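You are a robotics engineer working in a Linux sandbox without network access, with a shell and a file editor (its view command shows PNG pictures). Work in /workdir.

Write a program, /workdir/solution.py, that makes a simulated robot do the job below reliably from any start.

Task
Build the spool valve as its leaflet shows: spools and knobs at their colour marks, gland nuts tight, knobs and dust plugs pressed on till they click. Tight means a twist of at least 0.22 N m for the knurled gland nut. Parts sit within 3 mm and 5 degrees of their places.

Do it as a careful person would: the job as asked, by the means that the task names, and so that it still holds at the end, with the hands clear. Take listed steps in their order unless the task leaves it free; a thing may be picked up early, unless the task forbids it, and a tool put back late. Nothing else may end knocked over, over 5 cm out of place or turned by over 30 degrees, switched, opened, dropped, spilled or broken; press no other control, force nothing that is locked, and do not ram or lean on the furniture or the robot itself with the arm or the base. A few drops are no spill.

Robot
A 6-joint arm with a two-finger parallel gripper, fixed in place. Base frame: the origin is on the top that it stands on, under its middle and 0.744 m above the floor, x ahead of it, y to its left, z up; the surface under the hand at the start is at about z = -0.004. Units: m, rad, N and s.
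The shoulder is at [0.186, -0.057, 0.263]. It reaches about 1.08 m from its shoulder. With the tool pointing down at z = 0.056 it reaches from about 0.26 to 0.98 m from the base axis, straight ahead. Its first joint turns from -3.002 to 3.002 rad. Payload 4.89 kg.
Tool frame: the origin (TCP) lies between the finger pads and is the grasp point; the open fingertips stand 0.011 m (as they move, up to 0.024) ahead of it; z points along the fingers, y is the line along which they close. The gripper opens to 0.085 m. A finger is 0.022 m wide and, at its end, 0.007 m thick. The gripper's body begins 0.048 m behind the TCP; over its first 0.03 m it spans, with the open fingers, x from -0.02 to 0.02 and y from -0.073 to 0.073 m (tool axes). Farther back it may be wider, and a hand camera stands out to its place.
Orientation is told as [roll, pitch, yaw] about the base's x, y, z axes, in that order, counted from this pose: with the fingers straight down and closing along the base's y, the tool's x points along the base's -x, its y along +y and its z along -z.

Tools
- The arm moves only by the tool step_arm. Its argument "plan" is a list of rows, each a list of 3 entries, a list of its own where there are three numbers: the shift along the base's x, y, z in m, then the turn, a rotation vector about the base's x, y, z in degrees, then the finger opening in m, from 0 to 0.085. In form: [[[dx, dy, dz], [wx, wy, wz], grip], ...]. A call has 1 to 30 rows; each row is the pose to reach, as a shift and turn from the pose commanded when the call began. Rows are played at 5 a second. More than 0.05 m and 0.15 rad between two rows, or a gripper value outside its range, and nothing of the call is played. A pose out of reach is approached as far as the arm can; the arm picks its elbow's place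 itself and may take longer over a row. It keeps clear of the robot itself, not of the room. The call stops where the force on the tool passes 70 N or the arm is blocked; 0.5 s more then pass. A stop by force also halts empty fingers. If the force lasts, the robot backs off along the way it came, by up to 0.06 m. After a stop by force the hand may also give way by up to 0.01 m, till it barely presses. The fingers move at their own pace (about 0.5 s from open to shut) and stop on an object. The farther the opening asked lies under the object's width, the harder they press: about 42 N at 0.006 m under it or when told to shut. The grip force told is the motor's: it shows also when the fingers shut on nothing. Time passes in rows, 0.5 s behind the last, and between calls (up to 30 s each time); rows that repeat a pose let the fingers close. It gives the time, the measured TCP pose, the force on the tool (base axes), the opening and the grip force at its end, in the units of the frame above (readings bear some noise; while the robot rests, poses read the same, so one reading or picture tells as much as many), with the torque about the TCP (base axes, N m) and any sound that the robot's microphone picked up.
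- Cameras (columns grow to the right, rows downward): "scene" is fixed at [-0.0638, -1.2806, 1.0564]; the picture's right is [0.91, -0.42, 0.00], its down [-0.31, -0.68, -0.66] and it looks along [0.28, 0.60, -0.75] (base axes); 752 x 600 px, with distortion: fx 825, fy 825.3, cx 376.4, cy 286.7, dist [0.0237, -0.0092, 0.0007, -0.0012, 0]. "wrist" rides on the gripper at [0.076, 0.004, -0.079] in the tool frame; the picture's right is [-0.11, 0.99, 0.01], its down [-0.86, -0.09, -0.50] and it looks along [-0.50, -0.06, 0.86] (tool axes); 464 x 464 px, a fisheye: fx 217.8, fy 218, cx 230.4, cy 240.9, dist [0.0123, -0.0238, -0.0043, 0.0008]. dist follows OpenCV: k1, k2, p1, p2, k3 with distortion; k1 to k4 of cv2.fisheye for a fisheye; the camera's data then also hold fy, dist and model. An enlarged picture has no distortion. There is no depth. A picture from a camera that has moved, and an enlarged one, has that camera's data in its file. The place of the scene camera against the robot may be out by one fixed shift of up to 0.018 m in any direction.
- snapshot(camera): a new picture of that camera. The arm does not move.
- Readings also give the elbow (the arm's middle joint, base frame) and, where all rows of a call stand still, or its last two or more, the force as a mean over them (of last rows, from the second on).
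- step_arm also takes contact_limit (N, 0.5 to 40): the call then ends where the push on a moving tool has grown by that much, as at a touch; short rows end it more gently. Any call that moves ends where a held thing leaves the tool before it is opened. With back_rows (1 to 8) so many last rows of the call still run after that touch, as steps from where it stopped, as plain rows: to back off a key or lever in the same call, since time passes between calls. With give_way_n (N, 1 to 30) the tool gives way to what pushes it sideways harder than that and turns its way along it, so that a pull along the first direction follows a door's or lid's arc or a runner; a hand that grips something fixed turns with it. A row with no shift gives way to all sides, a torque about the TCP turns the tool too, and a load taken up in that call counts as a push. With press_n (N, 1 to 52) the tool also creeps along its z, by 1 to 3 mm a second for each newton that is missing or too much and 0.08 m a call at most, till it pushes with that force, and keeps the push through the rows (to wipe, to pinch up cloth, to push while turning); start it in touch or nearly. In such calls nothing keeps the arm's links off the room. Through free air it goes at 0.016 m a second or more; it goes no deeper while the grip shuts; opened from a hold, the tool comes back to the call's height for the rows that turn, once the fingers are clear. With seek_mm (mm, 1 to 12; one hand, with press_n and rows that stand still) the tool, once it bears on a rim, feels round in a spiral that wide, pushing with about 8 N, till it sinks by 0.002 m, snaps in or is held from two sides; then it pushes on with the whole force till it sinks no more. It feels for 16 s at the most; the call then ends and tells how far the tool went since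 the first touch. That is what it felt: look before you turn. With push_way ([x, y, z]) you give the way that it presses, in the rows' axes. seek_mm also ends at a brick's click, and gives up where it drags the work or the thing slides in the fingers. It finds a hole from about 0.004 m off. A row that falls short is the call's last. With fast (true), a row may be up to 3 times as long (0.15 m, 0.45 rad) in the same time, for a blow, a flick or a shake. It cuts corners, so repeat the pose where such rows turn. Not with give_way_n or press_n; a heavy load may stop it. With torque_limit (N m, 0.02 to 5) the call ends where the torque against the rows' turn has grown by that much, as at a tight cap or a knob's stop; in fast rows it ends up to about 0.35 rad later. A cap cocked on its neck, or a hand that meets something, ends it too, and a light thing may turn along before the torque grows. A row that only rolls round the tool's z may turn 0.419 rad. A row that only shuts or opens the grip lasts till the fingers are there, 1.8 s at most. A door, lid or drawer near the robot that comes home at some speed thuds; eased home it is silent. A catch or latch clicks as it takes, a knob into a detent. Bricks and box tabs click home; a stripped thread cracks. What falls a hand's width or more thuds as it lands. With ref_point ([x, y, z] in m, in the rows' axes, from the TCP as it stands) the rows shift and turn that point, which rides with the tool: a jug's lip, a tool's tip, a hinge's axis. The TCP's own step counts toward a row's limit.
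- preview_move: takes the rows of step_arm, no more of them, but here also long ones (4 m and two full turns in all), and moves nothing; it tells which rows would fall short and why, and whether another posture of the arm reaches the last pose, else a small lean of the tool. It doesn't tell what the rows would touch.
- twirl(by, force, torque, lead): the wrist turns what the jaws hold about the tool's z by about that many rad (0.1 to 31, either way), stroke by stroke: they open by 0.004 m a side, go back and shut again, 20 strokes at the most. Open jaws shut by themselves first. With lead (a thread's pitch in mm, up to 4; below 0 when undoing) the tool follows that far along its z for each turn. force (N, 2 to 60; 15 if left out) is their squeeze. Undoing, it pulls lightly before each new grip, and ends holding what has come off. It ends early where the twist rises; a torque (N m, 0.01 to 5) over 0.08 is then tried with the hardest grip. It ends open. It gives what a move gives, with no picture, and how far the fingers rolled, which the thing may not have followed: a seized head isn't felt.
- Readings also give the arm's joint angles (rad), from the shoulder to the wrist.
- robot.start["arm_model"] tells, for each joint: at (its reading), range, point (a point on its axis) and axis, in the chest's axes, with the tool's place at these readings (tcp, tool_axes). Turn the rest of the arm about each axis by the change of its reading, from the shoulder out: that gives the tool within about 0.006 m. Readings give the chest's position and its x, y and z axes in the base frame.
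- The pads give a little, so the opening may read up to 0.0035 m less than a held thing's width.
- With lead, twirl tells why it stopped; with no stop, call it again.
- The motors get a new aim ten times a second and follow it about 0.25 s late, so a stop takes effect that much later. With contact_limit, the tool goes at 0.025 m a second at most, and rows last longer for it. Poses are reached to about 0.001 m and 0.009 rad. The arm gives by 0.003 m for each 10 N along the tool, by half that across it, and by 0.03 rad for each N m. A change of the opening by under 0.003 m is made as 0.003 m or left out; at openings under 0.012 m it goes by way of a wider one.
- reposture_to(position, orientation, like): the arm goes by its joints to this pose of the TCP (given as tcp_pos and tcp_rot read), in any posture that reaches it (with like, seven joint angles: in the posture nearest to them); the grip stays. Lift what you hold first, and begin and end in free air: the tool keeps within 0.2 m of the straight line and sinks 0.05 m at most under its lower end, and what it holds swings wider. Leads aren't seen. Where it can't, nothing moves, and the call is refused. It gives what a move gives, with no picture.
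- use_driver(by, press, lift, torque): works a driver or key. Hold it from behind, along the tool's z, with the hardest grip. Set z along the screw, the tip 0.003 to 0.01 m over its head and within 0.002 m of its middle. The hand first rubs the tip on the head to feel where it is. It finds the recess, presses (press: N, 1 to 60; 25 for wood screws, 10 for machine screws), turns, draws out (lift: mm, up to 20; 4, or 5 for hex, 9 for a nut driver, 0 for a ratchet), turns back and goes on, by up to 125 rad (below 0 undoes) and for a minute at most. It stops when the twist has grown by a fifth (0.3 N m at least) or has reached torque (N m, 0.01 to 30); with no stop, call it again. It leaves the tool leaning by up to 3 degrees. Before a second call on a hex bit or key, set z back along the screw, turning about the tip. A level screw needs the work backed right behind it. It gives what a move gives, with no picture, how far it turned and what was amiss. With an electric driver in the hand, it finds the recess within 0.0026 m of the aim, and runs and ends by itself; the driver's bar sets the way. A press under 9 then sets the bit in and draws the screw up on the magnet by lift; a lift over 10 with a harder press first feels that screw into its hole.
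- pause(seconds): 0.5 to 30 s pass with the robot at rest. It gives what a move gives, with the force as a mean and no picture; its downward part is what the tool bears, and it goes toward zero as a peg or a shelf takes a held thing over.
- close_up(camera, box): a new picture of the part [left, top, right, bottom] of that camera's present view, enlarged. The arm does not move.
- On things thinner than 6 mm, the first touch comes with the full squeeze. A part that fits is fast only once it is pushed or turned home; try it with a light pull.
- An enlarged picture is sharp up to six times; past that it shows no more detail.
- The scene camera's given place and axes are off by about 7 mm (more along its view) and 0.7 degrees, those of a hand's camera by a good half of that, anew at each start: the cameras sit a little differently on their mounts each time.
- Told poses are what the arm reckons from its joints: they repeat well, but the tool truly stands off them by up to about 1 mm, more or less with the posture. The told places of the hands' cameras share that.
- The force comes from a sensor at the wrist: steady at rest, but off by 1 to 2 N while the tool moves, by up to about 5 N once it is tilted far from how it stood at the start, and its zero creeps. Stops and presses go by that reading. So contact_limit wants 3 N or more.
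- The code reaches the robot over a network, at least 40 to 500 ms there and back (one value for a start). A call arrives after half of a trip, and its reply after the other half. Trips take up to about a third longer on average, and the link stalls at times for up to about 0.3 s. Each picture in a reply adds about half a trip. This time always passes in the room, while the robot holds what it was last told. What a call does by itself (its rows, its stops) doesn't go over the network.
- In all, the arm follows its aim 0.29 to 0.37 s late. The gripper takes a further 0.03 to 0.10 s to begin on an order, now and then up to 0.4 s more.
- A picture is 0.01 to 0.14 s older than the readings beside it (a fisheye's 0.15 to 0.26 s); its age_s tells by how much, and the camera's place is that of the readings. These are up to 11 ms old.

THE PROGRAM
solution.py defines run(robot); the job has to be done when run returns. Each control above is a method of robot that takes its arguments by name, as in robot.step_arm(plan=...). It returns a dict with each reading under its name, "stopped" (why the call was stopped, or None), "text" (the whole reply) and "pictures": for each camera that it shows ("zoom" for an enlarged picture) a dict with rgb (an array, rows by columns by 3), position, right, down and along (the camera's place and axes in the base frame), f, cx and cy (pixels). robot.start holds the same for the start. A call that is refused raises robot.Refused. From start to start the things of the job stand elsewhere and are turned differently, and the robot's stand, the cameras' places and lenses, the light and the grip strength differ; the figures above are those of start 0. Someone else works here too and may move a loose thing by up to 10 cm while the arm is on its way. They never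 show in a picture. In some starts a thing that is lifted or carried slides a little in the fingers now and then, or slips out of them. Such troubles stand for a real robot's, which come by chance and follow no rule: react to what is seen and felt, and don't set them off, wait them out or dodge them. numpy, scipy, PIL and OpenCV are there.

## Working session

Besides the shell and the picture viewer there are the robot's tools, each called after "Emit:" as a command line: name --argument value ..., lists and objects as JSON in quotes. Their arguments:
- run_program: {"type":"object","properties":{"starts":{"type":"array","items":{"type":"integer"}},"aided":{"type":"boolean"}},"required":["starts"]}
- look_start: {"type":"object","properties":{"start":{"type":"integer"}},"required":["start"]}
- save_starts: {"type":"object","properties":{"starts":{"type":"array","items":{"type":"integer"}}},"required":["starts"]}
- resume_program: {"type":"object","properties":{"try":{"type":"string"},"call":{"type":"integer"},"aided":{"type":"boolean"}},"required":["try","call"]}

Start 0 reads:
clock: 0.0
tcp_pos: [-0.0477, -0.5584, 0.3064]
tcp_rot: [0.002, 0.0, 0.0]
ft_force: [0.0, 0.0, 0.0]
wrist_torque: [0.0, 0.0, 0.0]
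finger_gap: 0.0853
grasp_force: 0.1
joint angles: [-1.998, 0.197, 0.0, 1.716, 1.911, 1.571, -1.998]
elbow: [0.032, -0.0789, 0.68]
chest position: [-0.0001, 0.0, 0.2631]
chest axes: [[1.0, -0.0002, 0.0], [0.0002, 1.0, 0.0], [0.0, 0.0, 1.0]]
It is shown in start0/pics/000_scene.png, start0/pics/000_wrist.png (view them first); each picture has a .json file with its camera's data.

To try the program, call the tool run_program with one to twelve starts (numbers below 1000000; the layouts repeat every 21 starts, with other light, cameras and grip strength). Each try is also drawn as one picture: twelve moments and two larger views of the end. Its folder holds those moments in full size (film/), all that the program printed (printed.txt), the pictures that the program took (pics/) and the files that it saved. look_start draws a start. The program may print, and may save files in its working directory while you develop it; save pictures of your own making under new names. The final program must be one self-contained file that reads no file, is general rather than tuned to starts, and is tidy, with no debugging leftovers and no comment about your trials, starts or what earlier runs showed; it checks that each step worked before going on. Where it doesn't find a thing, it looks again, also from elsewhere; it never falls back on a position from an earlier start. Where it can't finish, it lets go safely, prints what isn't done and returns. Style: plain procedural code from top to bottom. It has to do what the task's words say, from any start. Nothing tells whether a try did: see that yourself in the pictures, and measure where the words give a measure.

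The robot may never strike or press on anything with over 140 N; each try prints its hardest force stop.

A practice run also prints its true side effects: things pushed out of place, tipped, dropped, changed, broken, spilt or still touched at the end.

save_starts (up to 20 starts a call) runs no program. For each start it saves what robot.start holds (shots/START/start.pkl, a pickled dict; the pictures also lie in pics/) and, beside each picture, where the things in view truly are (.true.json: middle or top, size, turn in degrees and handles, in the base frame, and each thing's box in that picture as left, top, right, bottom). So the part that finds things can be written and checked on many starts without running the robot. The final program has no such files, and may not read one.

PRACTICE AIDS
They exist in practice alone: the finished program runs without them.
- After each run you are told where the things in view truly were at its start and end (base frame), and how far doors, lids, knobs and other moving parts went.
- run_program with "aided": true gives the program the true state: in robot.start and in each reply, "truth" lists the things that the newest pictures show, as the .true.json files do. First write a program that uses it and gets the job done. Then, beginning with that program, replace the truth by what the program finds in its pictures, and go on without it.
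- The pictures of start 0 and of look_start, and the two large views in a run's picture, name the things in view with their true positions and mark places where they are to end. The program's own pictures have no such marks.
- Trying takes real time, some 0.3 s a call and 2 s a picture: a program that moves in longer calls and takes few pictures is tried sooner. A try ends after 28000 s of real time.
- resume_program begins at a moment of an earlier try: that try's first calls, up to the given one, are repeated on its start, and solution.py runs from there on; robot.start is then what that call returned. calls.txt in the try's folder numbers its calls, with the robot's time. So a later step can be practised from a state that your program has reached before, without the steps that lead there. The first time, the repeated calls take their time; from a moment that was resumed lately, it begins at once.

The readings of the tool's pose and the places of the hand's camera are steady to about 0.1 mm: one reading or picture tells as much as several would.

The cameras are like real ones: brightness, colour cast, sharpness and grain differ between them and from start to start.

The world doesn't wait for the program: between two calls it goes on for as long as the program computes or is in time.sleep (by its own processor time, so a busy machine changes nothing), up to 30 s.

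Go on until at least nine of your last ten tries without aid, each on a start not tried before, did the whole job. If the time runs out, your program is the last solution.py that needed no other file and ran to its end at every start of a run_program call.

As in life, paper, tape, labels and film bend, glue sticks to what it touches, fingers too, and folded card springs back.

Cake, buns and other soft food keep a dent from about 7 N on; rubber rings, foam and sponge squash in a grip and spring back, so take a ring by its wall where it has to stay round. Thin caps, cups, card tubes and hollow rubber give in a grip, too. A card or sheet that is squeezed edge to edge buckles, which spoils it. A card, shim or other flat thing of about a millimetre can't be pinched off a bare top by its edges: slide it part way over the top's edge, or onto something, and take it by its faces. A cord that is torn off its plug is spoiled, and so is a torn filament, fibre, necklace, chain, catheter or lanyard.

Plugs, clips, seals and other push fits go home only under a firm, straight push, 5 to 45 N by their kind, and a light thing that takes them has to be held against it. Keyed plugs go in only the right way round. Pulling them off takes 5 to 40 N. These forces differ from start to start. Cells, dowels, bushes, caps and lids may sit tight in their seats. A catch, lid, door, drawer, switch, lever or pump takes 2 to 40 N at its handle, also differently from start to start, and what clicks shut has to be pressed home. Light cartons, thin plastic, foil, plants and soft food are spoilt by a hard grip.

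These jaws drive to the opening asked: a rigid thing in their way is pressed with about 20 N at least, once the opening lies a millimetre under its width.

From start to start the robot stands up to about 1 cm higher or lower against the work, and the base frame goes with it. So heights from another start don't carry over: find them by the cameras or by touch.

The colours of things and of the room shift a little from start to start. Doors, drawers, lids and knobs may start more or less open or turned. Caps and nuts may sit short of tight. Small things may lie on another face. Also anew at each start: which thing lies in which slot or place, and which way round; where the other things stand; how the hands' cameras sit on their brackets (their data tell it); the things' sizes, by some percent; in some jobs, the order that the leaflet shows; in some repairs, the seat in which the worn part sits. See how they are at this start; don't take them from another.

```bash
cd /workdir; ls -laR . | head -50; cat start0/pics/*.json; nproc; free -g; python3 -c "import cv2, scipy, numpy; print(cv2.__version__, scipy.__version__, numpy.__version__)"; pip list 2>/dev/null
```

```text
.:
total 16
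drwxr-xr-x  4 agent agent 4096 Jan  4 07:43 .
drwxr-xr-x 22 root  root  4096 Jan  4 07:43 ..
drwxr-xr-x  2 agent agent 4096 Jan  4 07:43 pics
drwxr-xr-x  3 agent agent 4096 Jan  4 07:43 start0

./pics:
total 8
drwxr-xr-x 2 agent agent 4096 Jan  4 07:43 .
drwxr-xr-x 4 agent agent 4096 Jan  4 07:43 ..

./start0:
total 12
drwxr-xr-x 3 agent agent 4096 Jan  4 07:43 .
drwxr-xr-x 4 agent agent 4096 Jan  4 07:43 ..
drwxr-xr-x 2 agent agent 4096 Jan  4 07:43 pics

./start0/pics:
total 892
drwxr-xr-x 2 agent agent   4096 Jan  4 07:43 .
drwxr-xr-x 3 agent agent   4096 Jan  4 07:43 ..
-rw-r--r-- 1 agent agent    278 Jan  1  1970 000_scene.json
-rw-r--r-- 1 agent agent 583891 Jan  1  1970 000_scene.png
-rw-r--r-- 1 agent agent    277 Jan  1  1970 000_wrist.json
-rw-r--r-- 1 agent agent 308675 Jan  1  1970 000_wrist.png
{"position": [-0.0638, -1.2806, 1.0564], "right": [0.9084, -0.4181, 0.0], "down": [-0.3132, -0.6805, -0.6624], "along": [0.277, 0.6018, -0.7491], "f": 825.0, "cx": 376.4, "cy": 286.7, "fy": 825.3, "dist": [0.0237, -0.0092, 0.0007, -0.0012, 0], "model": "radial", "age_s": 0.046}{"position": [-0.1244, -0.5541, 0.386], "right": [0.1055, 0.9944, -0.0064], "down": [0.859, -0.0879, 0.5043], "along": [0.5009, -0.0588, -0.8635], "f": 217.8, "cx": 230.4, "cy": 240.9, "fy": 218.0, "dist": [0.0123, -0.0238, -0.0043, 0.0008], "model": "fisheye", "age_s": 0.222}2
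               total        used        free      shared  buff/cache   available
Mem:               3           0           3           0           0           3
Swap:              0           0           0
4.12.0 1.16.1 2.3.5
```

View /workdir/start0/pics/000_scene.png

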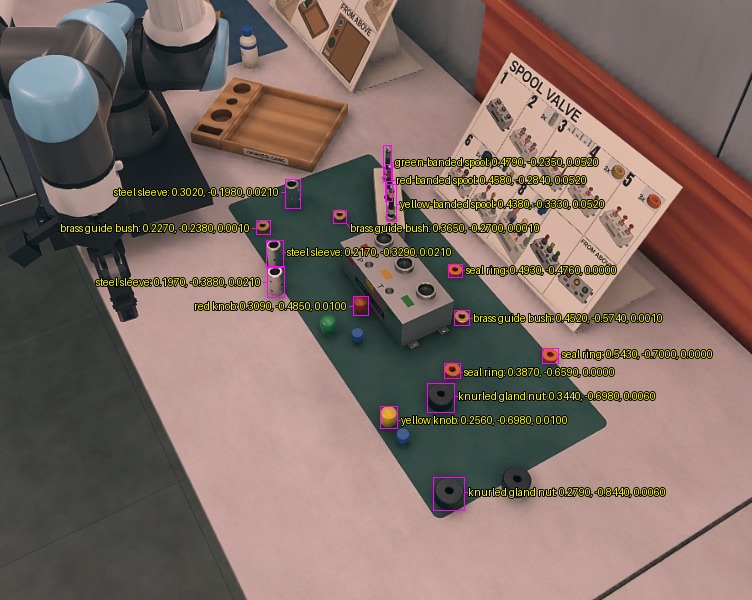

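View /workdir/start0/pics/000_wrist.png

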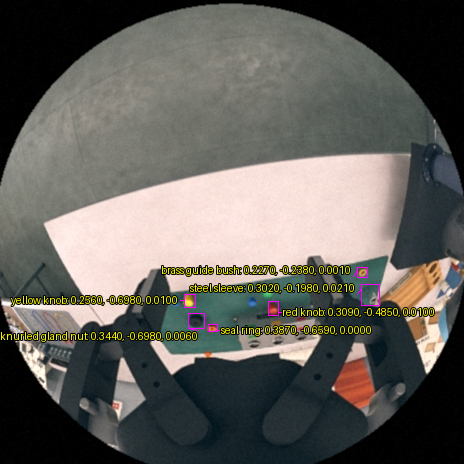

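Emit:
save_starts --starts '[0,1,2,3,4,5,6,7,8,9]'

```text
shots/0: start.pkl, pics/000_scene.true.json, pics/000_wrist.true.json
shots/1: start.pkl, pics/000_scene.true.json, pics/000_wrist.true.json
shots/2: start.pkl, pics/000_scene.true.json, pics/000_wrist.true.json
shots/3: start.pkl, pics/000_scene.true.json, pics/000_wrist.true.json
shots/4: start.pkl, pics/000_scene.true.json, pics/000_wrist.true.json
shots/5: start.pkl, pics/000_scene.true.json, pics/000_wrist.true.json
shots/6: start.pkl, pics/000_scene.true.json, pics/000_wrist.true.json
shots/7: start.pkl, pics/000_scene.true.json, pics/000_wrist.true.json
shots/8: start.pkl, pics/000_scene.true.json, pics/000_wrist.true.json
shots/9: start.pkl, pics/000_scene.true.json, pics/000_wrist.true.json
```

```bash
cd /workdir; cat > solution.py <<'E'
import numpy as np
def run(robot):
    s=robot.start
    for k,v in s.items():
        if k!='pictures': print(k,v)
    for box in ([420,40,700,340],[460,50,580,170],[540,110,690,260],[425,125,545,245],[500,190,640,330],[320,210,470,360],[340,130,440,230],[230,170,370,310],[360,350,540,520],[260,0,420,110]):
        r=robot.close_up(camera='scene',box=box)
        print(r['text'])
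        print({k:(v if k!='rgb' else v.shape) for k,v in r['pictures']['zoom'].items()})
E
```

```text
(no output)
```

Emit:
run_program --starts '[0]' --aided true

```text
start 0: the program ran to its end; ended at 2 s after 10 calls; force stops 0; side effects: none; picture: runs/002_start0/film.png
truly, at the start (base frame, m): steel sleeve middle [0.302, -0.198, 0.021], turned -122.0 degrees; brass guide bush middle [0.365, -0.27, 0.001], turned 87.0 degrees; seal ring middle [0.493, -0.476, 0.0], turned 166.0 degrees; red-banded spool middle [0.458, -0.284, 0.052], turned 12.0 degrees; steel sleeve middle [0.197, -0.388, 0.021], turned -59.0 degrees; brass guide bush middle [0.452, -0.574, 0.001], turned -69.0 degrees; seal ring middle [0.387, -0.659, 0.0], turned -107.0 degrees; yellow-banded spool middle [0.438, -0.333, 0.052], turned -106.0 degrees; steel sleeve middle [0.217, -0.329, 0.021], turned 73.0 degrees; brass guide bush middle [0.227, -0.238, 0.001], turned 16.0 degrees; seal ring middle [0.543, -0.7, 0.0], turned 35.0 degrees; green-banded spool middle [0.479, -0.235, 0.052], turned 93.0 degrees; knurled gland nut middle [0.279, -0.844, 0.006], turned 167.0 degrees; red knob middle [0.309, -0.485, 0.01], turned -132.0 degrees; knurled gland nut middle [0.344, -0.698, 0.006], turned 63.0 degrees; yellow knob middle [0.256, -0.698, 0.01], turned -57.0 degrees
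truly, at the end (base frame, m): steel sleeve middle [0.302, -0.198, 0.021], turned -122.0 degrees; brass guide bush middle [0.365, -0.27, 0.001], turned 87.0 degrees; seal ring middle [0.493, -0.476, 0.0], turned 166.0 degrees; red-banded spool middle [0.458, -0.284, 0.052], turned 12.0 degrees; steel sleeve middle [0.197, -0.388, 0.021], turned -59.0 degrees; brass guide bush middle [0.452, -0.574, 0.001], turned -69.0 degrees; seal ring middle [0.387, -0.659, 0.0], turned -107.0 degrees; yellow-banded spool middle [0.438, -0.333, 0.052], turned -106.0 degrees; steel sleeve middle [0.217, -0.329, 0.021], turned 73.0 degrees; brass guide bush middle [0.227, -0.238, 0.001], turned 16.0 degrees; seal ring middle [0.543, -0.7, 0.0], turned 35.0 degrees; green-banded spool middle [0.479, -0.235, 0.052], turned 93.0 degrees; knurled gland nut middle [0.279, -0.844, 0.006], turned 167.0 degrees; red knob middle [0.309, -0.485, 0.01], turned -132.0 degrees; knurled gland nut middle [0.344, -0.698, 0.006], turned 63.0 degrees; yellow knob middle [0.256, -0.698, 0.01], turned -57.0 degrees
: 1182.1, 'age_s': 0.04, 'rgb': (599, 752, 3)}
4.00 times; it has an f, cx and cy of its own
{'position': array([-0.0638, -1.2806,  1.0564]), 'right': array([ 0.9084, -0.4181,  0.    ]), 'down': array([-0.3132, -0.6805, -0.6624]), 'along': array([ 0.277 ,  0.6018, -0.7491]), 'f': 3298.1, 'cx': -576.7, 'cy': 705.5, 'age_s': 0.054, 'rgb': (599, 752, 3)}
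5.00 times; it has an f, cx and cy of its own
{'position': array([-0.0638, -1.2806,  1.0564]), 'right': array([ 0.9084, -0.4181,  0.    ]), 'down': array([-0.3132, -0.6805, -0.6624]), 'along': array([ 0.277 ,  0.6018, -0.7491]), 'f': 4121.6, 'cx': -166.6, 'cy': 807.2, 'age_s': 0.025, 'rgb': (599, 752, 3)}
4.28 times; it has an f, cx and cy of its own
{'position': array([-0.0638, -1.2806,  1.0564]), 'right': array([ 0.9084, -0.4181,  0.    ]), 'down': array([-0.3132, -0.6805, -0.6624]), 'along': array([ 0.277 ,  0.6018, -0.7491]), 'f': 3531.4, 'cx': -452.2, 'cy': 413.7, 'age_s': 0.038, 'rgb': (599, 752, 3)}
4.00 times; it has an f, cx and cy of its own
{'position': array([-0.0638, -1.2806,  1.0564]), 'right': array([ 0.9084, -0.4181,  0.    ]), 'down': array([-0.3132, -0.6805, -0.6624]), 'along': array([ 0.277 ,  0.6018, -0.7491]), 'f': 3296.3, 'cx': 301.5, 'cy': 306.1, 'age_s': 0.052, 'rgb': (599, 752, 3)}
6.00 times; it has an f, cx and cy of its own
{'position': array([-0.0638, -1.2806,  1.0564]), 'right': array([ 0.9084, -0.4181,  0.    ]), 'down': array([-0.3132, -0.6805, -0.6624]), 'along': array([ 0.277 ,  0.6018, -0.7491]), 'f': 4948.6, 'cx': 294.2, 'cy': 938.9, 'age_s': 0.023, 'rgb': (599, 752, 3)}
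4.28 times; it has an f, cx and cy of its own
{'position': array([-0.0638, -1.2806,  1.0564]), 'right': array([ 0.9084, -0.4181,  0.    ]), 'down': array([-0.3132, -0.6805, -0.6624]), 'along': array([ 0.277 ,  0.6018, -0.7491]), 'f': 3531.4, 'cx': 702.5, 'cy': 499.1, 'age_s': 0.047, 'rgb': (599, 752, 3)}
3.53 times; it has an f, cx and cy of its own
{'position': array([-0.0638, -1.2806,  1.0564]), 'right': array([ 0.9084, -0.4181,  0.    ]), 'down': array([-0.3132, -0.6805, -0.6624]), 'along': array([ 0.277 ,  0.6018, -0.7491]), 'f': 2916.3, 'cx': 115.8, 'cy': -223.6, 'age_s': 0.051, 'rgb': (599, 752, 3)}
4.71 times; it has an f, cx and cy of its own
{'position': array([-0.0638, -1.2806,  1.0564]), 'right': array([ 0.9084, -0.4181,  0.    ]), 'down': array([-0.3132, -0.6805, -0.6624]), 'along': array([ 0.277 ,  0.6018, -0.7491]), 'f': 3883.8, 'cx': 546.6, 'cy': 1387.9, 'age_s': 0.031, 'rgb': (599, 752, 3)}
```

```bash
cd /workdir; ls -R runs | head -50; head -c 9000 runs/002_start0/printed.txt; cat shots/0/pics/000_scene.true.json | head -c 6000
```

```text
runs:
002_start0

runs/002_start0:
calls.txt
film
film.png
pics
printed.txt
solution.py

runs/002_start0/film:
00_0s.png
01_0s.png
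02_0s.png
03_0s.png
04_0s.png
05_0s.png
06_2s.png
07_2s.png
08_2s.png
09_2s.png
10_2s.png
11_2s.png

runs/002_start0/pics:
000_scene.json
000_scene.png
000_wrist.json
000_wrist.png
001_zoom.json
001_zoom.png
002_zoom.json
002_zoom.png
003_zoom.json
003_zoom.png
004_zoom.json
004_zoom.png
005_zoom.json
005_zoom.png
006_zoom.json
006_zoom.png
007_zoom.json
007_zoom.png
008_zoom.json
008_zoom.png
009_zoom.json
009_zoom.png
010_zoom.json
010_zoom.png
stopped None
text clock: 0.0
tcp_pos: [-0.0477, -0.5584, 0.3064]
tcp_rot: [0.002, 0.0, 0.0]
ft_force: [0.0, 0.0, 0.0]
wrist_torque: [0.0, 0.0, 0.0]
finger_gap: 0.0853
grasp_force: 0.1
joint angles: [-1.998, 0.197, 0.0, 1.716, 1.911, 1.571, -1.998]
elbow: [0.032, -0.0789, 0.68]
chest position: [-0.0001, 0.0, 0.2631]
chest axes: [[1.0, -0.0002, 0.0], [0.0002, 1.0, 0.0], [0.0, 0.0, 1.0]]
clock 0.0
tcp_pos [-0.0477, -0.5584, 0.3064]
tcp_rot [0.002, 0.0, 0.0]
ft_force [0.0, 0.0, 0.0]
wrist_torque [0.0, 0.0, 0.0]
finger_gap 0.0853
grasp_force 0.1
joint angles [-1.998, 0.197, 0.0, 1.716, 1.911, 1.571, -1.998]
elbow [0.032, -0.0789, 0.68]
chest position [-0.0001, 0.0, 0.2631]
chest axes [[1.0, -0.0002, 0.0], [0.0002, 1.0, 0.0], [0.0, 0.0, 1.0]]
truth [{'name': 'steel sleeve', 'centre': [0.302, -0.198, 0.021], 'size': [0.024, 0.024, 0.05], 'yaw': -122.0, 'tilt': 0, 'foot_top_z': [-0.004, 0.046]}, {'name': 'brass guide bush', 'centre': [0.365, -0.27, 0.001], 'size': [0.024, 0.024, 0.011], 'yaw': 87.0, 'tilt': 0, 'foot_top_z': [-0.004, 0.007]}, {'name': 'seal ring', 'centre': [0.493, -0.476, 0.0], 'size': [0.024, 0.024, 0.009], 'yaw': 166.0, 'tilt': 0, 'foot_top_z': [-0.004, 0.005]}, {'name': 'red-banded spool', 'centre': [0.458, -0.284, 0.052], 'size': [0.015, 0.015, 0.1], 'yaw': 12.0, 'tilt': 0, 'foot_top_z': [0.002, 0.101]}, {'name': 'steel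 sleeve', 'centre': [0.197, -0.388, 0.021], 'size': [0.024, 0.024, 0.05], 'yaw': -59.0, 'tilt': 0, 'foot_top_z': [-0.004, 0.046]}, {'name': 'brass guide bush', 'centre': [0.452, -0.574, 0.001], 'size': [0.024, 0.024, 0.011], 'yaw': -69.0, 'tilt': 0, 'foot_top_z': [-0.004, 0.007]}, {'name': 'seal ring', 'centre': [0.387, -0.659, 0.0], 'size': [0.024, 0.024, 0.009], 'yaw': -107.0, 'tilt': 0, 'foot_top_z': [-0.004, 0.005]}, {'name': 'yellow-banded spool', 'centre': [0.438, -0.333, 0.052], 'size': [0.015, 0.015, 0.1], 'yaw': -106.0, 'tilt': 0, 'foot_top_z': [0.002, 0.101]}, {'name': 'steel sleeve', 'centre': [0.217, -0.329, 0.021], 'size': [0.024, 0.024, 0.05], 'yaw': 73.0, 'tilt': 0, 'foot_top_z': [-0.004, 0.046]}, {'name': 'brass guide bush', 'centre': [0.227, -0.238, 0.001], 'size': [0.024, 0.024, 0.011], 'yaw': 16.0, 'tilt': 0, 'foot_top_z': [-0.004, 0.007]}, {'name': 'seal ring', 'centre': [0.543, -0.7, 0.0], 'size': [0.024, 0.024, 0.009], 'yaw': 35.0, 'tilt': 0, 'foot_top_z': [-0.004, 0.005]}, {'name': 'green-banded spool', 'centre': [0.479, -0.235, 0.052], 'size': [0.015, 0.015, 0.1], 'yaw': 93.0, 'tilt': 0, 'foot_top_z': [0.002, 0.101]}, {'name': 'knurled gland nut', 'centre': [0.279, -0.844, 0.006], 'size': [0.04, 0.04, 0.02], 'yaw': 167.0, 'tilt': 0, 'foot_top_z': [-0.004, 0.016]}, {'name': 'red knob', 'centre': [0.309, -0.485, 0.01], 'size': [0.025, 0.025, 0.027], 'yaw': -132.0, 'tilt': 0, 'foot_top_z': [-0.004, 0.023]}, {'name': 'knurled gland nut', 'centre': [0.344, -0.698, 0.006], 'size': [0.04, 0.04, 0.02], 'yaw': 63.0, 'tilt': 0, 'foot_top_z': [-0.004, 0.016]}, {'name': 'yellow knob', 'centre': [0.256, -0.698, 0.01], 'size': [0.025, 0.025, 0.027], 'yaw': -57.0, 'tilt': 0, 'foot_top_z': [-0.004, 0.023]}]
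arm_model {'at': [-1.99858, 0.19775, 0.0, 1.71496, 1.91183, 1.57115, -1.99893], 'range': [[-2.96706, 2.96706], [-1.65806, 1.95477], [0.0, 0.0], [0.03491, 2.86234], [-1.15192, 4.76475], [-2.96706, 2.96706], [-3.05433, 3.05433]], 'point': [[0.06, 0.0, 0.0], [0.1856, -0.0573, 0.0], [0.1856, -0.0573, 0.0], [0.0317, -0.0789, 0.4168], [-0.1215, -0.4149, 0.2854], [-0.0059, -0.4676, 0.2854], [-0.0474, -0.5585, 0.1853]], 'axis': [[0.0, 0.0, 1.0], [0.9099, -0.4149, 0.0], [0.0, 0.0, 0.0], [0.9099, -0.4149, 0.0], [-0.9099, 0.4149, 0.0], [0.4149, 0.9099, 0.0008], [0.0, 0.0009, -1.0]], 'slides': [False, False, False, False, False, False, False], 'tcp': [-0.0474, -0.5584, 0.0432], 'tool_axes': [[-1.0, -0.0003, 0.0], [-0.0003, 1.0, 0.0009], [0.0, 0.0009, -1.0]]}
2.00 times; it has an f, cx and cy of its own
{'position': array([-0.0638, -1.2806,  1.0564]), 'right': array([ 0.9084, -0.4181,  0.    ]), 'down': array([-0.3132, -0.6805, -0.6624]), 'along': array([ 0.277 ,  0.6018, -0.7491]), 'f': 1650.0, 'cx': 9.4, 'cy': 492.4, 'age_s': 0.026, 'rgb': (599, 752, 3)}
5.00 times; it has an f, cx and cy of its own
{'position': array([-0.0638, -1.2806,  1.0564]), 'right': array([ 0.9084, -0.4181,  0.    ]), 'down': array([-0.3132, -0.6805, -0.6624]), 'along': array([ 0.277 ,  0.6018, -0.7491]), 'f': 4127.3, 'cx': -342.3, 'cy': 1182.1, 'age_s': 0.04, 'rgb': (599, 752, 3)}
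4.00 times; it has an f, cx and cy of its own
{'position': array([-0.0638, -1.2806,  1.0564]), 'right': array([ 0.9084, -0.4181,  0.    ]), 'down': array([-0.3132, -0.6805, -0.6624]), 'along': array([ 0.277 ,  0.6018, -0.7491]), 'f': 3298.1, 'cx': -576.7, 'cy': 705.5, 'age_s': 0.054, 'rgb': (599, 752, 3)}
5.00 times; it has an f, cx and cy of its own
{'position': array([-0.0638, -1.2806,  1.0564]), 'right': array([ 0.9084, -0.4181,  0.    ]), 'down': array([-0.3132, -0.6805, -0.6624]), 'along': array([ 0.277 ,  0.6018, -0.7491]), 'f': 4121.6, 'cx': -166.6, 'cy': 807.2, 'age_s': 0.025, 'rgb': (599, 752, 3)}
4.28 times; it has an f, cx and cy of its own
{'position': array([-0.0638, -1.2806,  1.0564]), 'right': array([ 0.9084, -0.4181,  0.    ]), 'down': array([-0.3132, -0.6805, -0.6624]), 'along': array([ 0.277 ,  0.6018, -0.7491]), 'f': 3531.4, 'cx': -452.2, 'cy': 413.7, 'age_s': 0.038, 'rgb': (599, 752, 3)}
4.00 times; it has an f, cx and cy of its own
{'position': array([-0.0638, -1.2806,  1.0564]), 'right': array([ 0.9084, -0.4181,  0.    ]), 'down': array([-0.3132, -0.6805, -0.6624]), 'along': array([ 0.277 ,  0.6018, -0.7491]), 'f': 3296.3, 'cx': 301.5, 'cy': 306.1, 'age_s': 0.052, 'rgb': (599, 752, 3)}
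6.00 times; it has an f, cx and cy of its own
{'position': array([-0.0638, -1.2806,  1.0564]), 'right': array([ 0.9084, -0.4181,  0.    ]), 'down': array([-0.3132, -0.6805, -0.6624]), 'along': array([ 0.277 ,  0.6018, -0.7491]), 'f': 4948.6, 'cx': 294.2, 'cy': 938.9, 'age_s': 0.023, 'rgb': (599, 752, 3)}
4.28 times; it has an f, cx and cy of its own
{'position': array([-0.0638, -1.2806,  1.0564]), 'right': array([ 0.9084, -0.4181,  0.    ]), 'down': array([-0.3132, -0.6805, -0.6624]), 'along': array([ 0.277 ,  0.6018, -0.7491]), 'f': 3531.4, 'cx': 702.5, 'cy': 499.1, 'age_s': 0.047, 'rgb': (599, 752, 3)}
3.53 times; it has an f, cx and cy of its own
{'position': array([-0.0638, -1.2806,  1.0564]), 'right': array([ 0.9084, -0.4181,  0.    ]), 'down': array([-0.3132, -0.6805, -0.6624]), 'along': array([ 0.277 ,  0.6018, -0.7491]), 'f': 2916.3, 'cx': 115.8, 'cy': -223.6, 'age_s': 0.051, 'rgb': (599, 752, 3)}
4.71 times; it has an f, cx and cy of its own
{'position': array([-0.0638, -1.2806,  1.0564]), 'right': array([ 0.9084, -0.4181,  0.    ]), 'down': array([-0.3132, -0.6805, -0.6624]), 'along': array([ 0.277 ,  0.6018, -0.7491]), 'f': 3883.8, 'cx': 546.6, 'cy': 1387.9, 'age_s': 0.031, 'rgb': (599, 752, 3)}
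{"time_s": 0.0, "things": [{"name": "steel sleeve", "centre": [0.302, -0.198, 0.021], "size": [0.024, 0.024, 0.05], "yaw": -122.0, "tilt": 0, "foot_top_z": [-0.004, 0.046], "box": [285, 179, 300, 208]}, {"name": "brass guide bush", "centre": [0.365, -0.27, 0.001], "size": [0.024, 0.024, 0.011], "yaw": 87.0, "tilt": 0, "foot_top_z": [-0.004, 0.007], "box": [333, 210, 346, 223]}, {"name": "seal ring", "centre": [0.493, -0.476, 0.0], "size": [0.024, 0.024, 0.009], "yaw": 166.0, "tilt": 0, "foot_top_z": [-0.004, 0.005], "box": [448, 264, 462, 277]}, {"name": "red-banded spool", "centre": [0.458, -0.284, 0.052], "size": [0.015, 0.015, 0.1], "yaw": 12.0, "tilt": 0, "foot_top_z": [0.002, 0.101], "box": [385, 164, 392, 201]}, {"name": "steel sleeve", "centre": [0.197, -0.388, 0.021], "size": [0.024, 0.024, 0.05], "yaw": -59.0, "tilt": 0, "foot_top_z": [-0.004, 0.046], "box": [267, 266, 284, 297]}, {"name": "brass guide bush", "centre": [0.452, -0.574, 0.001], "size": [0.024, 0.024, 0.011], "yaw": -69.0, "tilt": 0, "foot_top_z": [-0.004, 0.007], "box": [454, 310, 469, 325]}, {"name": "seal ring", "centre": [0.387, -0.659, 0.0], "size": [0.024, 0.024, 0.009], "yaw": -107.0, "tilt": 0, "foot_top_z": [-0.004, 0.005], "box": [444, 363, 460, 378]}, {"name": "yellow-banded spool", "centre": [0.438, -0.333, 0.052], "size": [0.015, 0.015, 0.1], "yaw": -106.0, "tilt": 0, "foot_top_z": [0.002, 0.101], "box": [386, 184, 396, 221]}, {"name": "steel sleeve", "centre": [0.217, -0.329, 0.021], "size": [0.024, 0.024, 0.05], "yaw": 73.0, "tilt": 0, "foot_top_z": [-0.004, 0.046], "box": [266, 240, 283, 267]}, {"name": "brass guide bush", "centre": [0.227, -0.238, 0.001], "size": [0.024, 0.024, 0.011], "yaw": 16.0, "tilt": 0, "foot_top_z": [-0.004, 0.007], "box": [256, 220, 270, 234]}, {"name": "seal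 ring", "centre": [0.543, -0.7, 0.0], "size": [0.024, 0.024, 0.009], "yaw": 35.0, "tilt": 0, "foot_top_z": [-0.004, 0.005], "box": [542, 348, 558, 363]}, {"name": "green-banded spool", "centre": [0.479, -0.235, 0.052], "size": [0.015, 0.015, 0.1], "yaw": 93.0, "tilt": 0, "foot_top_z": [0.002, 0.101], "box": [383, 145, 391, 181]}, {"name": "knurled gland nut", "centre": [0.279, -0.844, 0.006], "size": [0.04, 0.04, 0.02], "yaw": 167.0, "tilt": 0, "foot_top_z": [-0.004, 0.016], "box": [433, 477, 464, 510]}, {"name": "red knob", "centre": [0.309, -0.485, 0.01], "size": [0.025, 0.025, 0.027], "yaw": -132.0, "tilt": 0, "foot_top_z": [-0.004, 0.023], "box": [353, 296, 368, 315]}, {"name": "knurled gland nut", "centre": [0.344, -0.698, 0.006], "size": [0.04, 0.04, 0.02], "yaw": 63.0, "tilt": 0, "foot_top_z": [-0.004, 0.016], "box": [427, 383, 454, 412]}, {"name": "yellow knob", "centre": [0.256, -0.698, 0.01], "size": [0.025, 0.025, 0.027], "yaw": -57.0, "tilt": 0, "foot_top_z": [-0.004, 0.023], "box": [380, 406, 397, 428]}]}
```

View /workdir/runs/002_start0/pics/001_zoom.png

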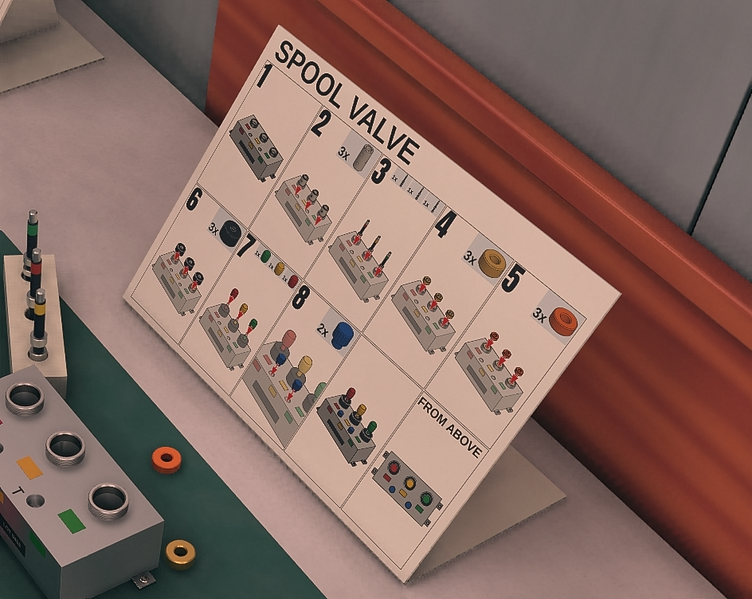

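View /workdir/runs/002_start0/pics/002_zoom.png

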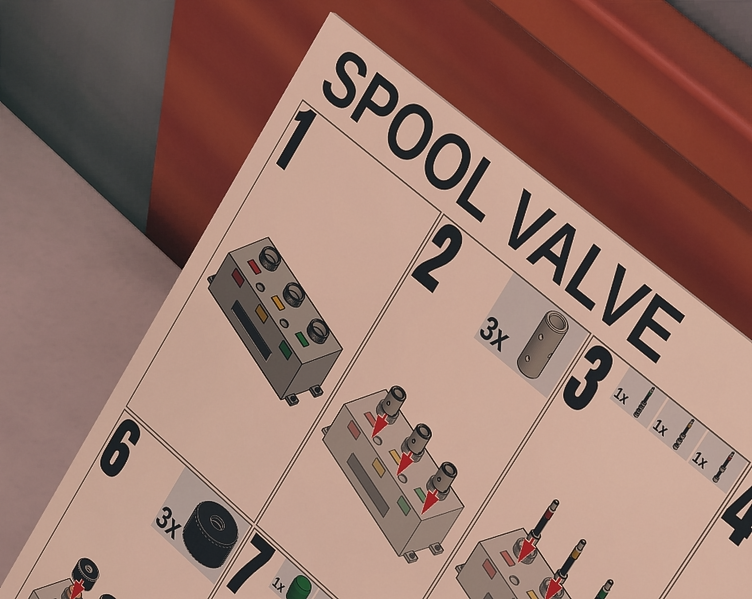

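View /workdir/runs/002_start0/pics/003_zoom.png

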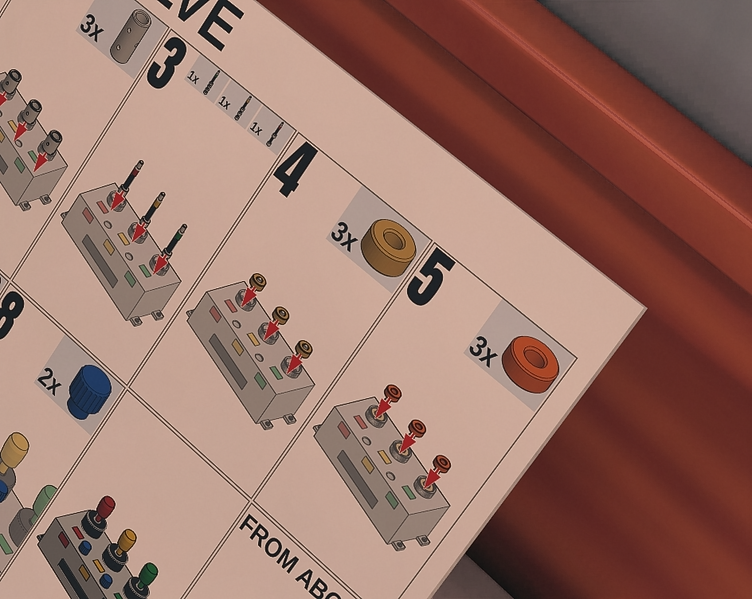

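View /workdir/runs/002_start0/pics/004_zoom.png

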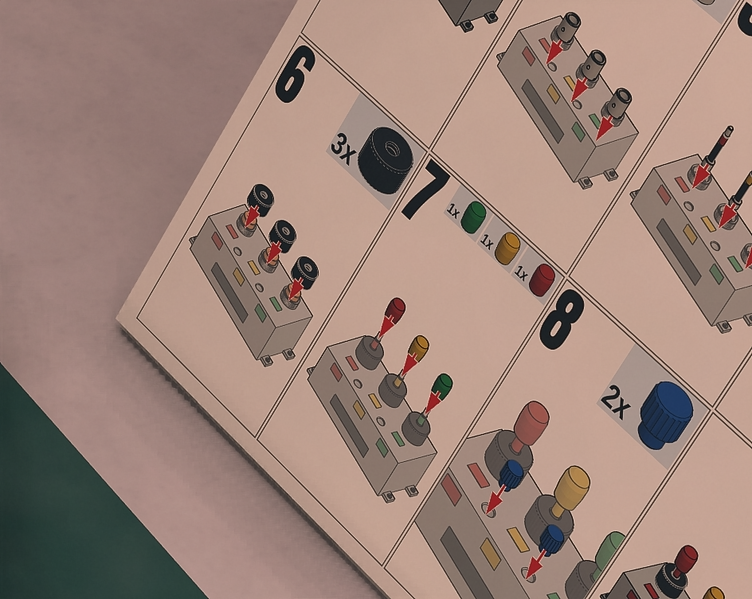

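View /workdir/runs/002_start0/pics/005_zoom.png

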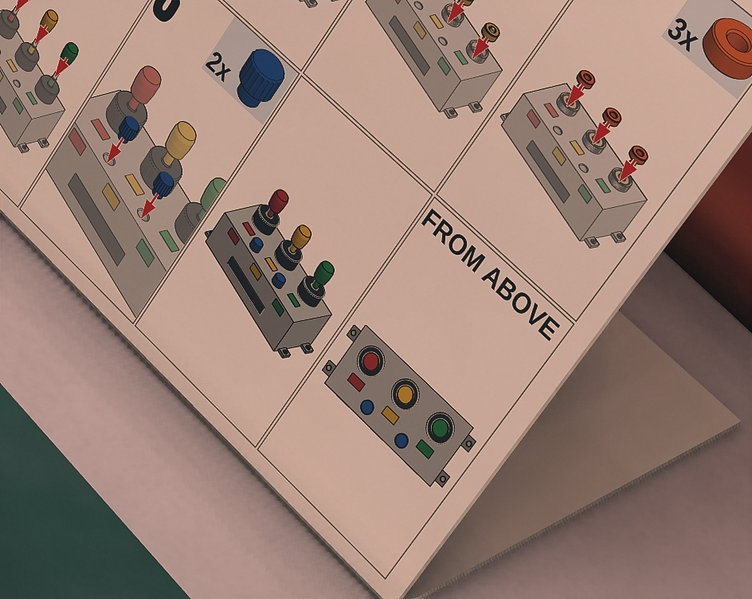

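View /workdir/runs/002_start0/pics/006_zoom.png

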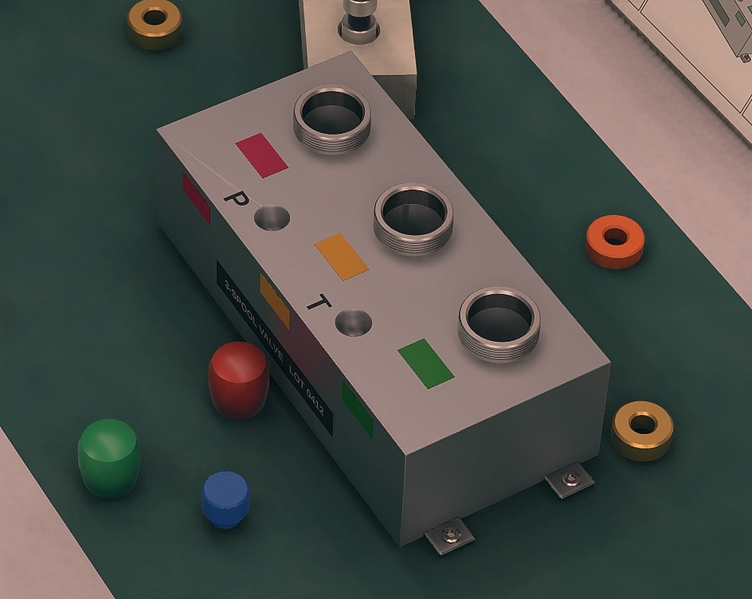

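View /workdir/runs/002_start0/pics/007_zoom.png

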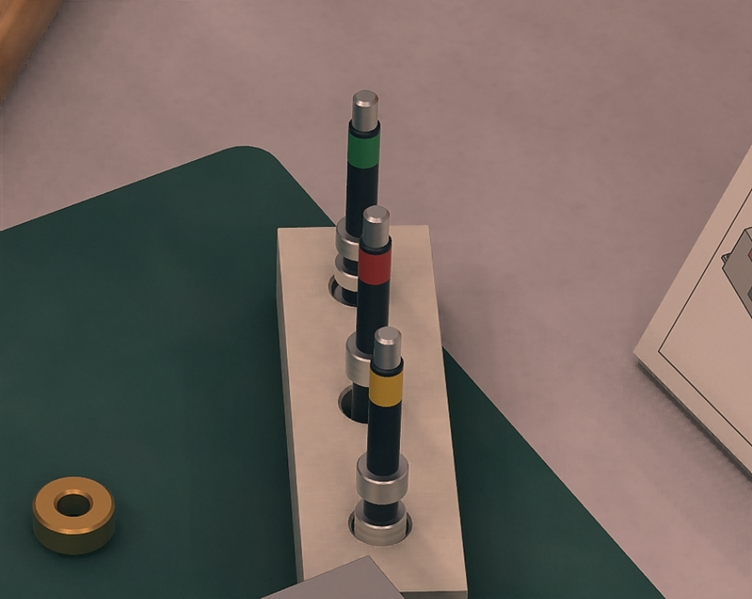

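View /workdir/runs/002_start0/pics/008_zoom.png

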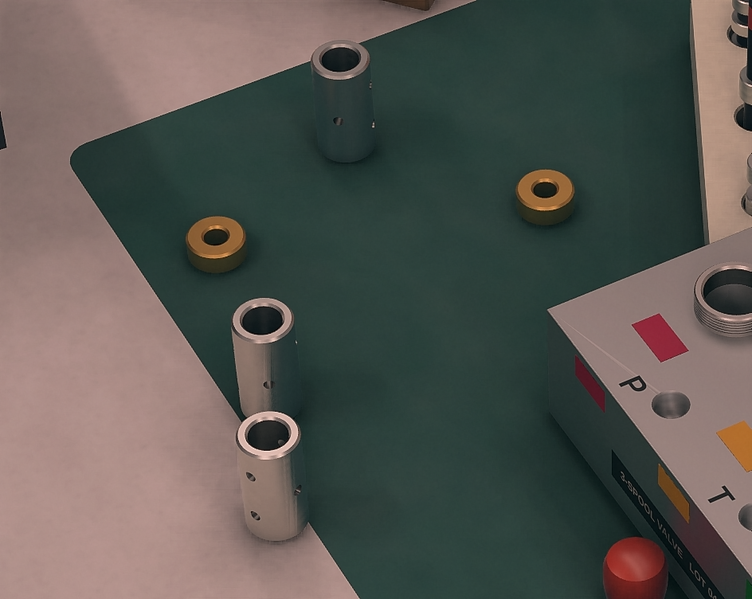

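View /workdir/runs/002_start0/pics/009_zoom.png

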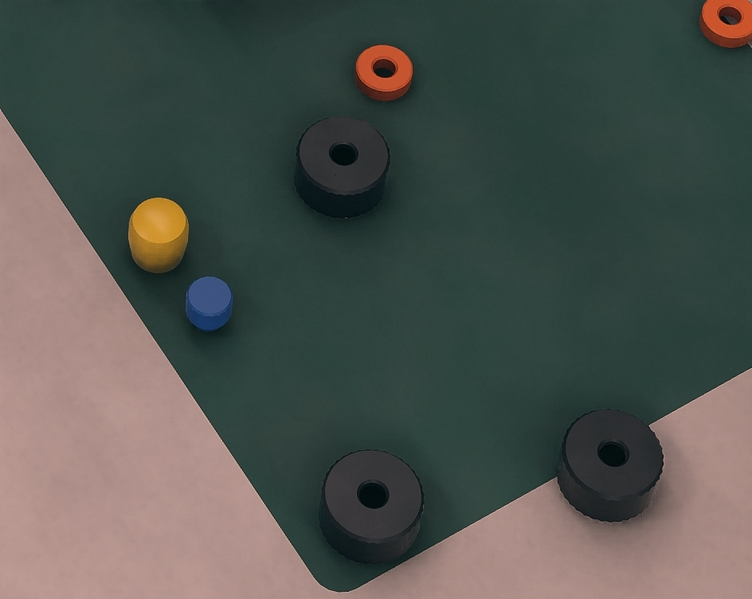

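```bash
cd /workdir; mkdir -p v; python3 -c "
import cv2,numpy as np
ims=[cv2.imread(f'shots/{i}/pics/000_scene.png') for i in range(1,10)]
cv2.imwrite('v/a.png',np.vstack([np.hstack(ims[0:2]),np.hstack(ims[2:4])]))
cv2.imwrite('v/b.png',np.vstack([np.hstack(ims[4:6]),np.hstack(ims[6:8])]))
import json,pickle
for i in range(10):
    s=pickle.load(open(f'shots/{i}/start.pkl','rb'))
    p=s['pictures']['scene']
    print(i,s['tcp_pos'],s['tcp_rot'],p['position'],p['along'],p['f'],p['rgb'].shape, s['pictures']['wrist']['rgb'].shape,s['pictures']['wrist']['f'],s['pictures']['wrist']['position']-s['tcp_pos'])
    t=json.load(open(f'shots/{i}/pics/000_scene.true.json'))['things']
    print('   ',len(t),{x['name']:(x['size'],x['tilt'],x['foot_top_z'][0]) for x in t})
"

```

```text
0 [-0.0477, -0.5584, 0.3064] [0.002, 0.0, 0.0] [-0.0638 -1.2806  1.0564] [ 0.277   0.6018 -0.7491] 825.0 (600, 752, 3) (464, 464, 3) 217.8 [-0.0767  0.0043  0.0796]
    16 {'steel sleeve': ([0.024, 0.024, 0.05], 0, -0.004), 'brass guide bush': ([0.024, 0.024, 0.011], 0, -0.004), 'seal ring': ([0.024, 0.024, 0.009], 0, -0.004), 'red-banded spool': ([0.015, 0.015, 0.1], 0, 0.002), 'yellow-banded spool': ([0.015, 0.015, 0.1], 0, 0.002), 'green-banded spool': ([0.015, 0.015, 0.1], 0, 0.002), 'knurled gland nut': ([0.04, 0.04, 0.02], 0, -0.004), 'red knob': ([0.025, 0.025, 0.027], 0, -0.004), 'yellow knob': ([0.025, 0.025, 0.027], 0, -0.004)}
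1 [0.0862, -0.5294, 0.2717] [-0.002, 0.0, -0.002] [-0.0331 -1.5412  0.8954] [ 0.2398  0.7481 -0.6188] 816.9 (600, 752, 3) (464, 464, 3) 228.8 [-0.0792 -0.0049  0.0799]
    16 {'steel sleeve': ([0.024, 0.024, 0.05], 0, -0.002), 'brass guide bush': ([0.024, 0.024, 0.011], 0, -0.002), 'seal ring': ([0.024, 0.024, 0.009], 0, -0.002), 'red-banded spool': ([0.015, 0.015, 0.099], 0, 0.004), 'yellow-banded spool': ([0.015, 0.015, 0.099], 0, 0.004), 'green-banded spool': ([0.015, 0.015, 0.099], 0, 0.004), 'knurled gland nut': ([0.039, 0.039, 0.02], 0, -0.002), 'red knob': ([0.025, 0.025, 0.027], 0, -0.002), 'yellow knob': ([0.025, 0.025, 0.027], 0, -0.002)}
2 [0.0124, -0.5056, 0.3323] [-0.002, 0.002, 0.0] [-0.512  -1.2803  0.78  ] [ 0.6034  0.5879 -0.5388] 816.9 (600, 752, 3) (464, 464, 3) 220.6 [-0.0804  0.005   0.0813]
    16 {'steel sleeve': ([0.025, 0.025, 0.051], 0, -0.009), 'brass guide bush': ([0.025, 0.025, 0.011], 0, -0.009), 'seal ring': ([0.025, 0.025, 0.009], 0, -0.009), 'red-banded spool': ([0.016, 0.016, 0.101], 0, -0.003), 'yellow-banded spool': ([0.016, 0.016, 0.101], 0, -0.003), 'green-banded spool': ([0.016, 0.016, 0.101], 0, -0.003), 'knurled gland nut': ([0.04, 0.04, 0.021], 0, -0.009), 'red knob': ([0.026, 0.026, 0.028], 0, -0.009), 'yellow knob': ([0.026, 0.026, 0.028], 0, -0.009)}
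3 [0.0719, -0.5783, 0.3073] [0.0, 0.002, -0.002] [ 0.0137 -1.0779  0.755 ] [ 0.293   0.6338 -0.7159] 664.5 (600, 752, 3) (464, 464, 3) 230.3 [-0.08    0.0048  0.0853]
    16 {'steel sleeve': ([0.024, 0.024, 0.049], 0, -0.002), 'brass guide bush': ([0.024, 0.024, 0.01], 0, -0.002), 'seal ring': ([0.024, 0.024, 0.009], 0, -0.002), 'red-banded spool': ([0.015, 0.015, 0.097], 0, 0.004), 'yellow-banded spool': ([0.015, 0.015, 0.097], 0, 0.004), 'green-banded spool': ([0.015, 0.015, 0.097], 0, 0.004), 'knurled gland nut': ([0.039, 0.039, 0.02], 0, -0.002), 'red knob': ([0.025, 0.025, 0.027], 0, -0.002), 'yellow knob': ([0.025, 0.025, 0.027], 0, -0.002)}
4 [-0.0777, -0.7722, 0.2747] [0.0, 0.0, 0.001] [-0.1294 -1.2065  0.7245] [ 0.3317  0.6666 -0.6675] 703.3 (600, 752, 3) (464, 464, 3) 222.5 [-0.0822 -0.0019  0.0796]
    16 {'steel sleeve': ([0.024, 0.024, 0.051], 0, -0.005), 'brass guide bush': ([0.024, 0.024, 0.011], 0, -0.005), 'seal ring': ([0.024, 0.024, 0.009], 0, -0.005), 'red-banded spool': ([0.016, 0.016, 0.1], 0, 0.001), 'yellow-banded spool': ([0.016, 0.016, 0.1], 0, 0.001), 'green-banded spool': ([0.016, 0.016, 0.1], 0, 0.001), 'knurled gland nut': ([0.04, 0.04, 0.02], 0, -0.005), 'red knob': ([0.025, 0.025, 0.027], 0, -0.005), 'yellow knob': ([0.025, 0.025, 0.027], 0, -0.005)}
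5 [0.0642, -0.5754, 0.2603] [-0.002, 0.0, 0.0] [-0.2454 -0.8782  1.1213] [ 0.4619  0.3711 -0.8056] 833.3 (600, 752, 3) (464, 464, 3) 241.1 [-0.0764 -0.0037  0.0833]
    16 {'steel sleeve': ([0.024, 0.024, 0.051], 0, -0.01), 'brass guide bush': ([0.024, 0.024, 0.011], 0, -0.01), 'seal ring': ([0.024, 0.024, 0.009], 0, -0.01), 'red-banded spool': ([0.016, 0.016, 0.1], 0, -0.004), 'yellow-banded spool': ([0.016, 0.016, 0.1], 0, -0.004), 'green-banded spool': ([0.016, 0.016, 0.1], 0, -0.004), 'knurled gland nut': ([0.04, 0.04, 0.02], 0, -0.01), 'red knob': ([0.025, 0.025, 0.028], 0, -0.01), 'yellow knob': ([0.025, 0.025, 0.028], 0, -0.01)}
6 [-0.1254, -0.7655, 0.2908] [0.0, 0.0, 0.002] [-0.1853 -1.0956  0.8138] [ 0.4925  0.4713 -0.7317] 812.2 (600, 752, 3) (464, 464, 3) 212.3 [-0.0795  0.0017  0.0853]
    16 {'steel sleeve': ([0.024, 0.024, 0.05], 0, -0.007), 'brass guide bush': ([0.024, 0.024, 0.011], 0, -0.007), 'seal ring': ([0.024, 0.024, 0.009], 0, -0.007), 'red-banded spool': ([0.015, 0.015, 0.099], 0, -0.001), 'yellow-banded spool': ([0.015, 0.015, 0.099], 0, -0.001), 'green-banded spool': ([0.015, 0.015, 0.099], 0, -0.001), 'knurled gland nut': ([0.04, 0.04, 0.02], 0, -0.007), 'red knob': ([0.025, 0.025, 0.027], 0, -0.007), 'yellow knob': ([0.025, 0.025, 0.027], 0, -0.007)}
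7 [0.5365, -0.0835, 0.3016] [0.0, 0.0, 0.0] [ 0.6615 -0.7957  0.6282] [-0.2115  0.7574 -0.6178] 816.9 (600, 752, 3) (464, 464, 3) 219.2 [-0.0807 -0.0015  0.0804]
    16 {'steel sleeve': ([0.024, 0.024, 0.05], 0, -0.009), 'brass guide bush': ([0.024, 0.024, 0.011], 0, -0.009), 'seal ring': ([0.024, 0.024, 0.009], 0, -0.009), 'red-banded spool': ([0.015, 0.015, 0.099], 0, -0.003), 'yellow-banded spool': ([0.015, 0.015, 0.099], 0, -0.003), 'green-banded spool': ([0.015, 0.015, 0.099], 0, -0.003), 'knurled gland nut': ([0.039, 0.039, 0.02], 0, -0.009), 'red knob': ([0.025, 0.025, 0.027], 0, -0.009), 'yellow knob': ([0.025, 0.025, 0.027], 0, -0.009)}
8 [0.436, -0.3731, 0.295] [0.002, 0.0, 0.0] [ 0.8527 -0.8803  0.8269] [-0.2393  0.5901 -0.7711] 694.8 (600, 752, 3) (464, 464, 3) 229.9 [-0.0857 -0.0049  0.0847]
    16 {'steel sleeve': ([0.024, 0.024, 0.05], 0, -0.008), 'brass guide bush': ([0.024, 0.024, 0.011], 0, -0.008), 'seal ring': ([0.024, 0.024, 0.009], 0, -0.008), 'red-banded spool': ([0.016, 0.016, 0.1], 0, -0.003), 'yellow-banded spool': ([0.016, 0.016, 0.1], 0, -0.003), 'green-banded spool': ([0.016, 0.016, 0.1], 0, -0.003), 'knurled gland nut': ([0.04, 0.04, 0.02], 0, -0.008), 'red knob': ([0.025, 0.025, 0.027], 0, -0.008), 'yellow knob': ([0.025, 0.025, 0.027], 0, -0.008)}
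9 [0.4787, -0.3973, 0.3149] [0.0, 0.0, 0.0] [-0.229  -0.9594  0.6372] [ 0.556   0.5713 -0.6037] 748.6 (600, 752, 3) (464, 464, 3) 225.7 [-0.0799 -0.0024  0.0848]
    16 {'steel sleeve': ([0.023, 0.023, 0.049], 0, -0.002), 'brass guide bush': ([0.023, 0.023, 0.01], 0, -0.002), 'seal ring': ([0.023, 0.023, 0.008], 0, -0.002), 'red-banded spool': ([0.015, 0.015, 0.096], 0, 0.004), 'yellow-banded spool': ([0.015, 0.015, 0.096], 0, 0.004), 'green-banded spool': ([0.015, 0.015, 0.096], 0, 0.004), 'knurled gland nut': ([0.038, 0.038, 0.02], 0, -0.002), 'red knob': ([0.024, 0.024, 0.026], 0, -0.002), 'yellow knob': ([0.024, 0.024, 0.026], 0, -0.002)}
```

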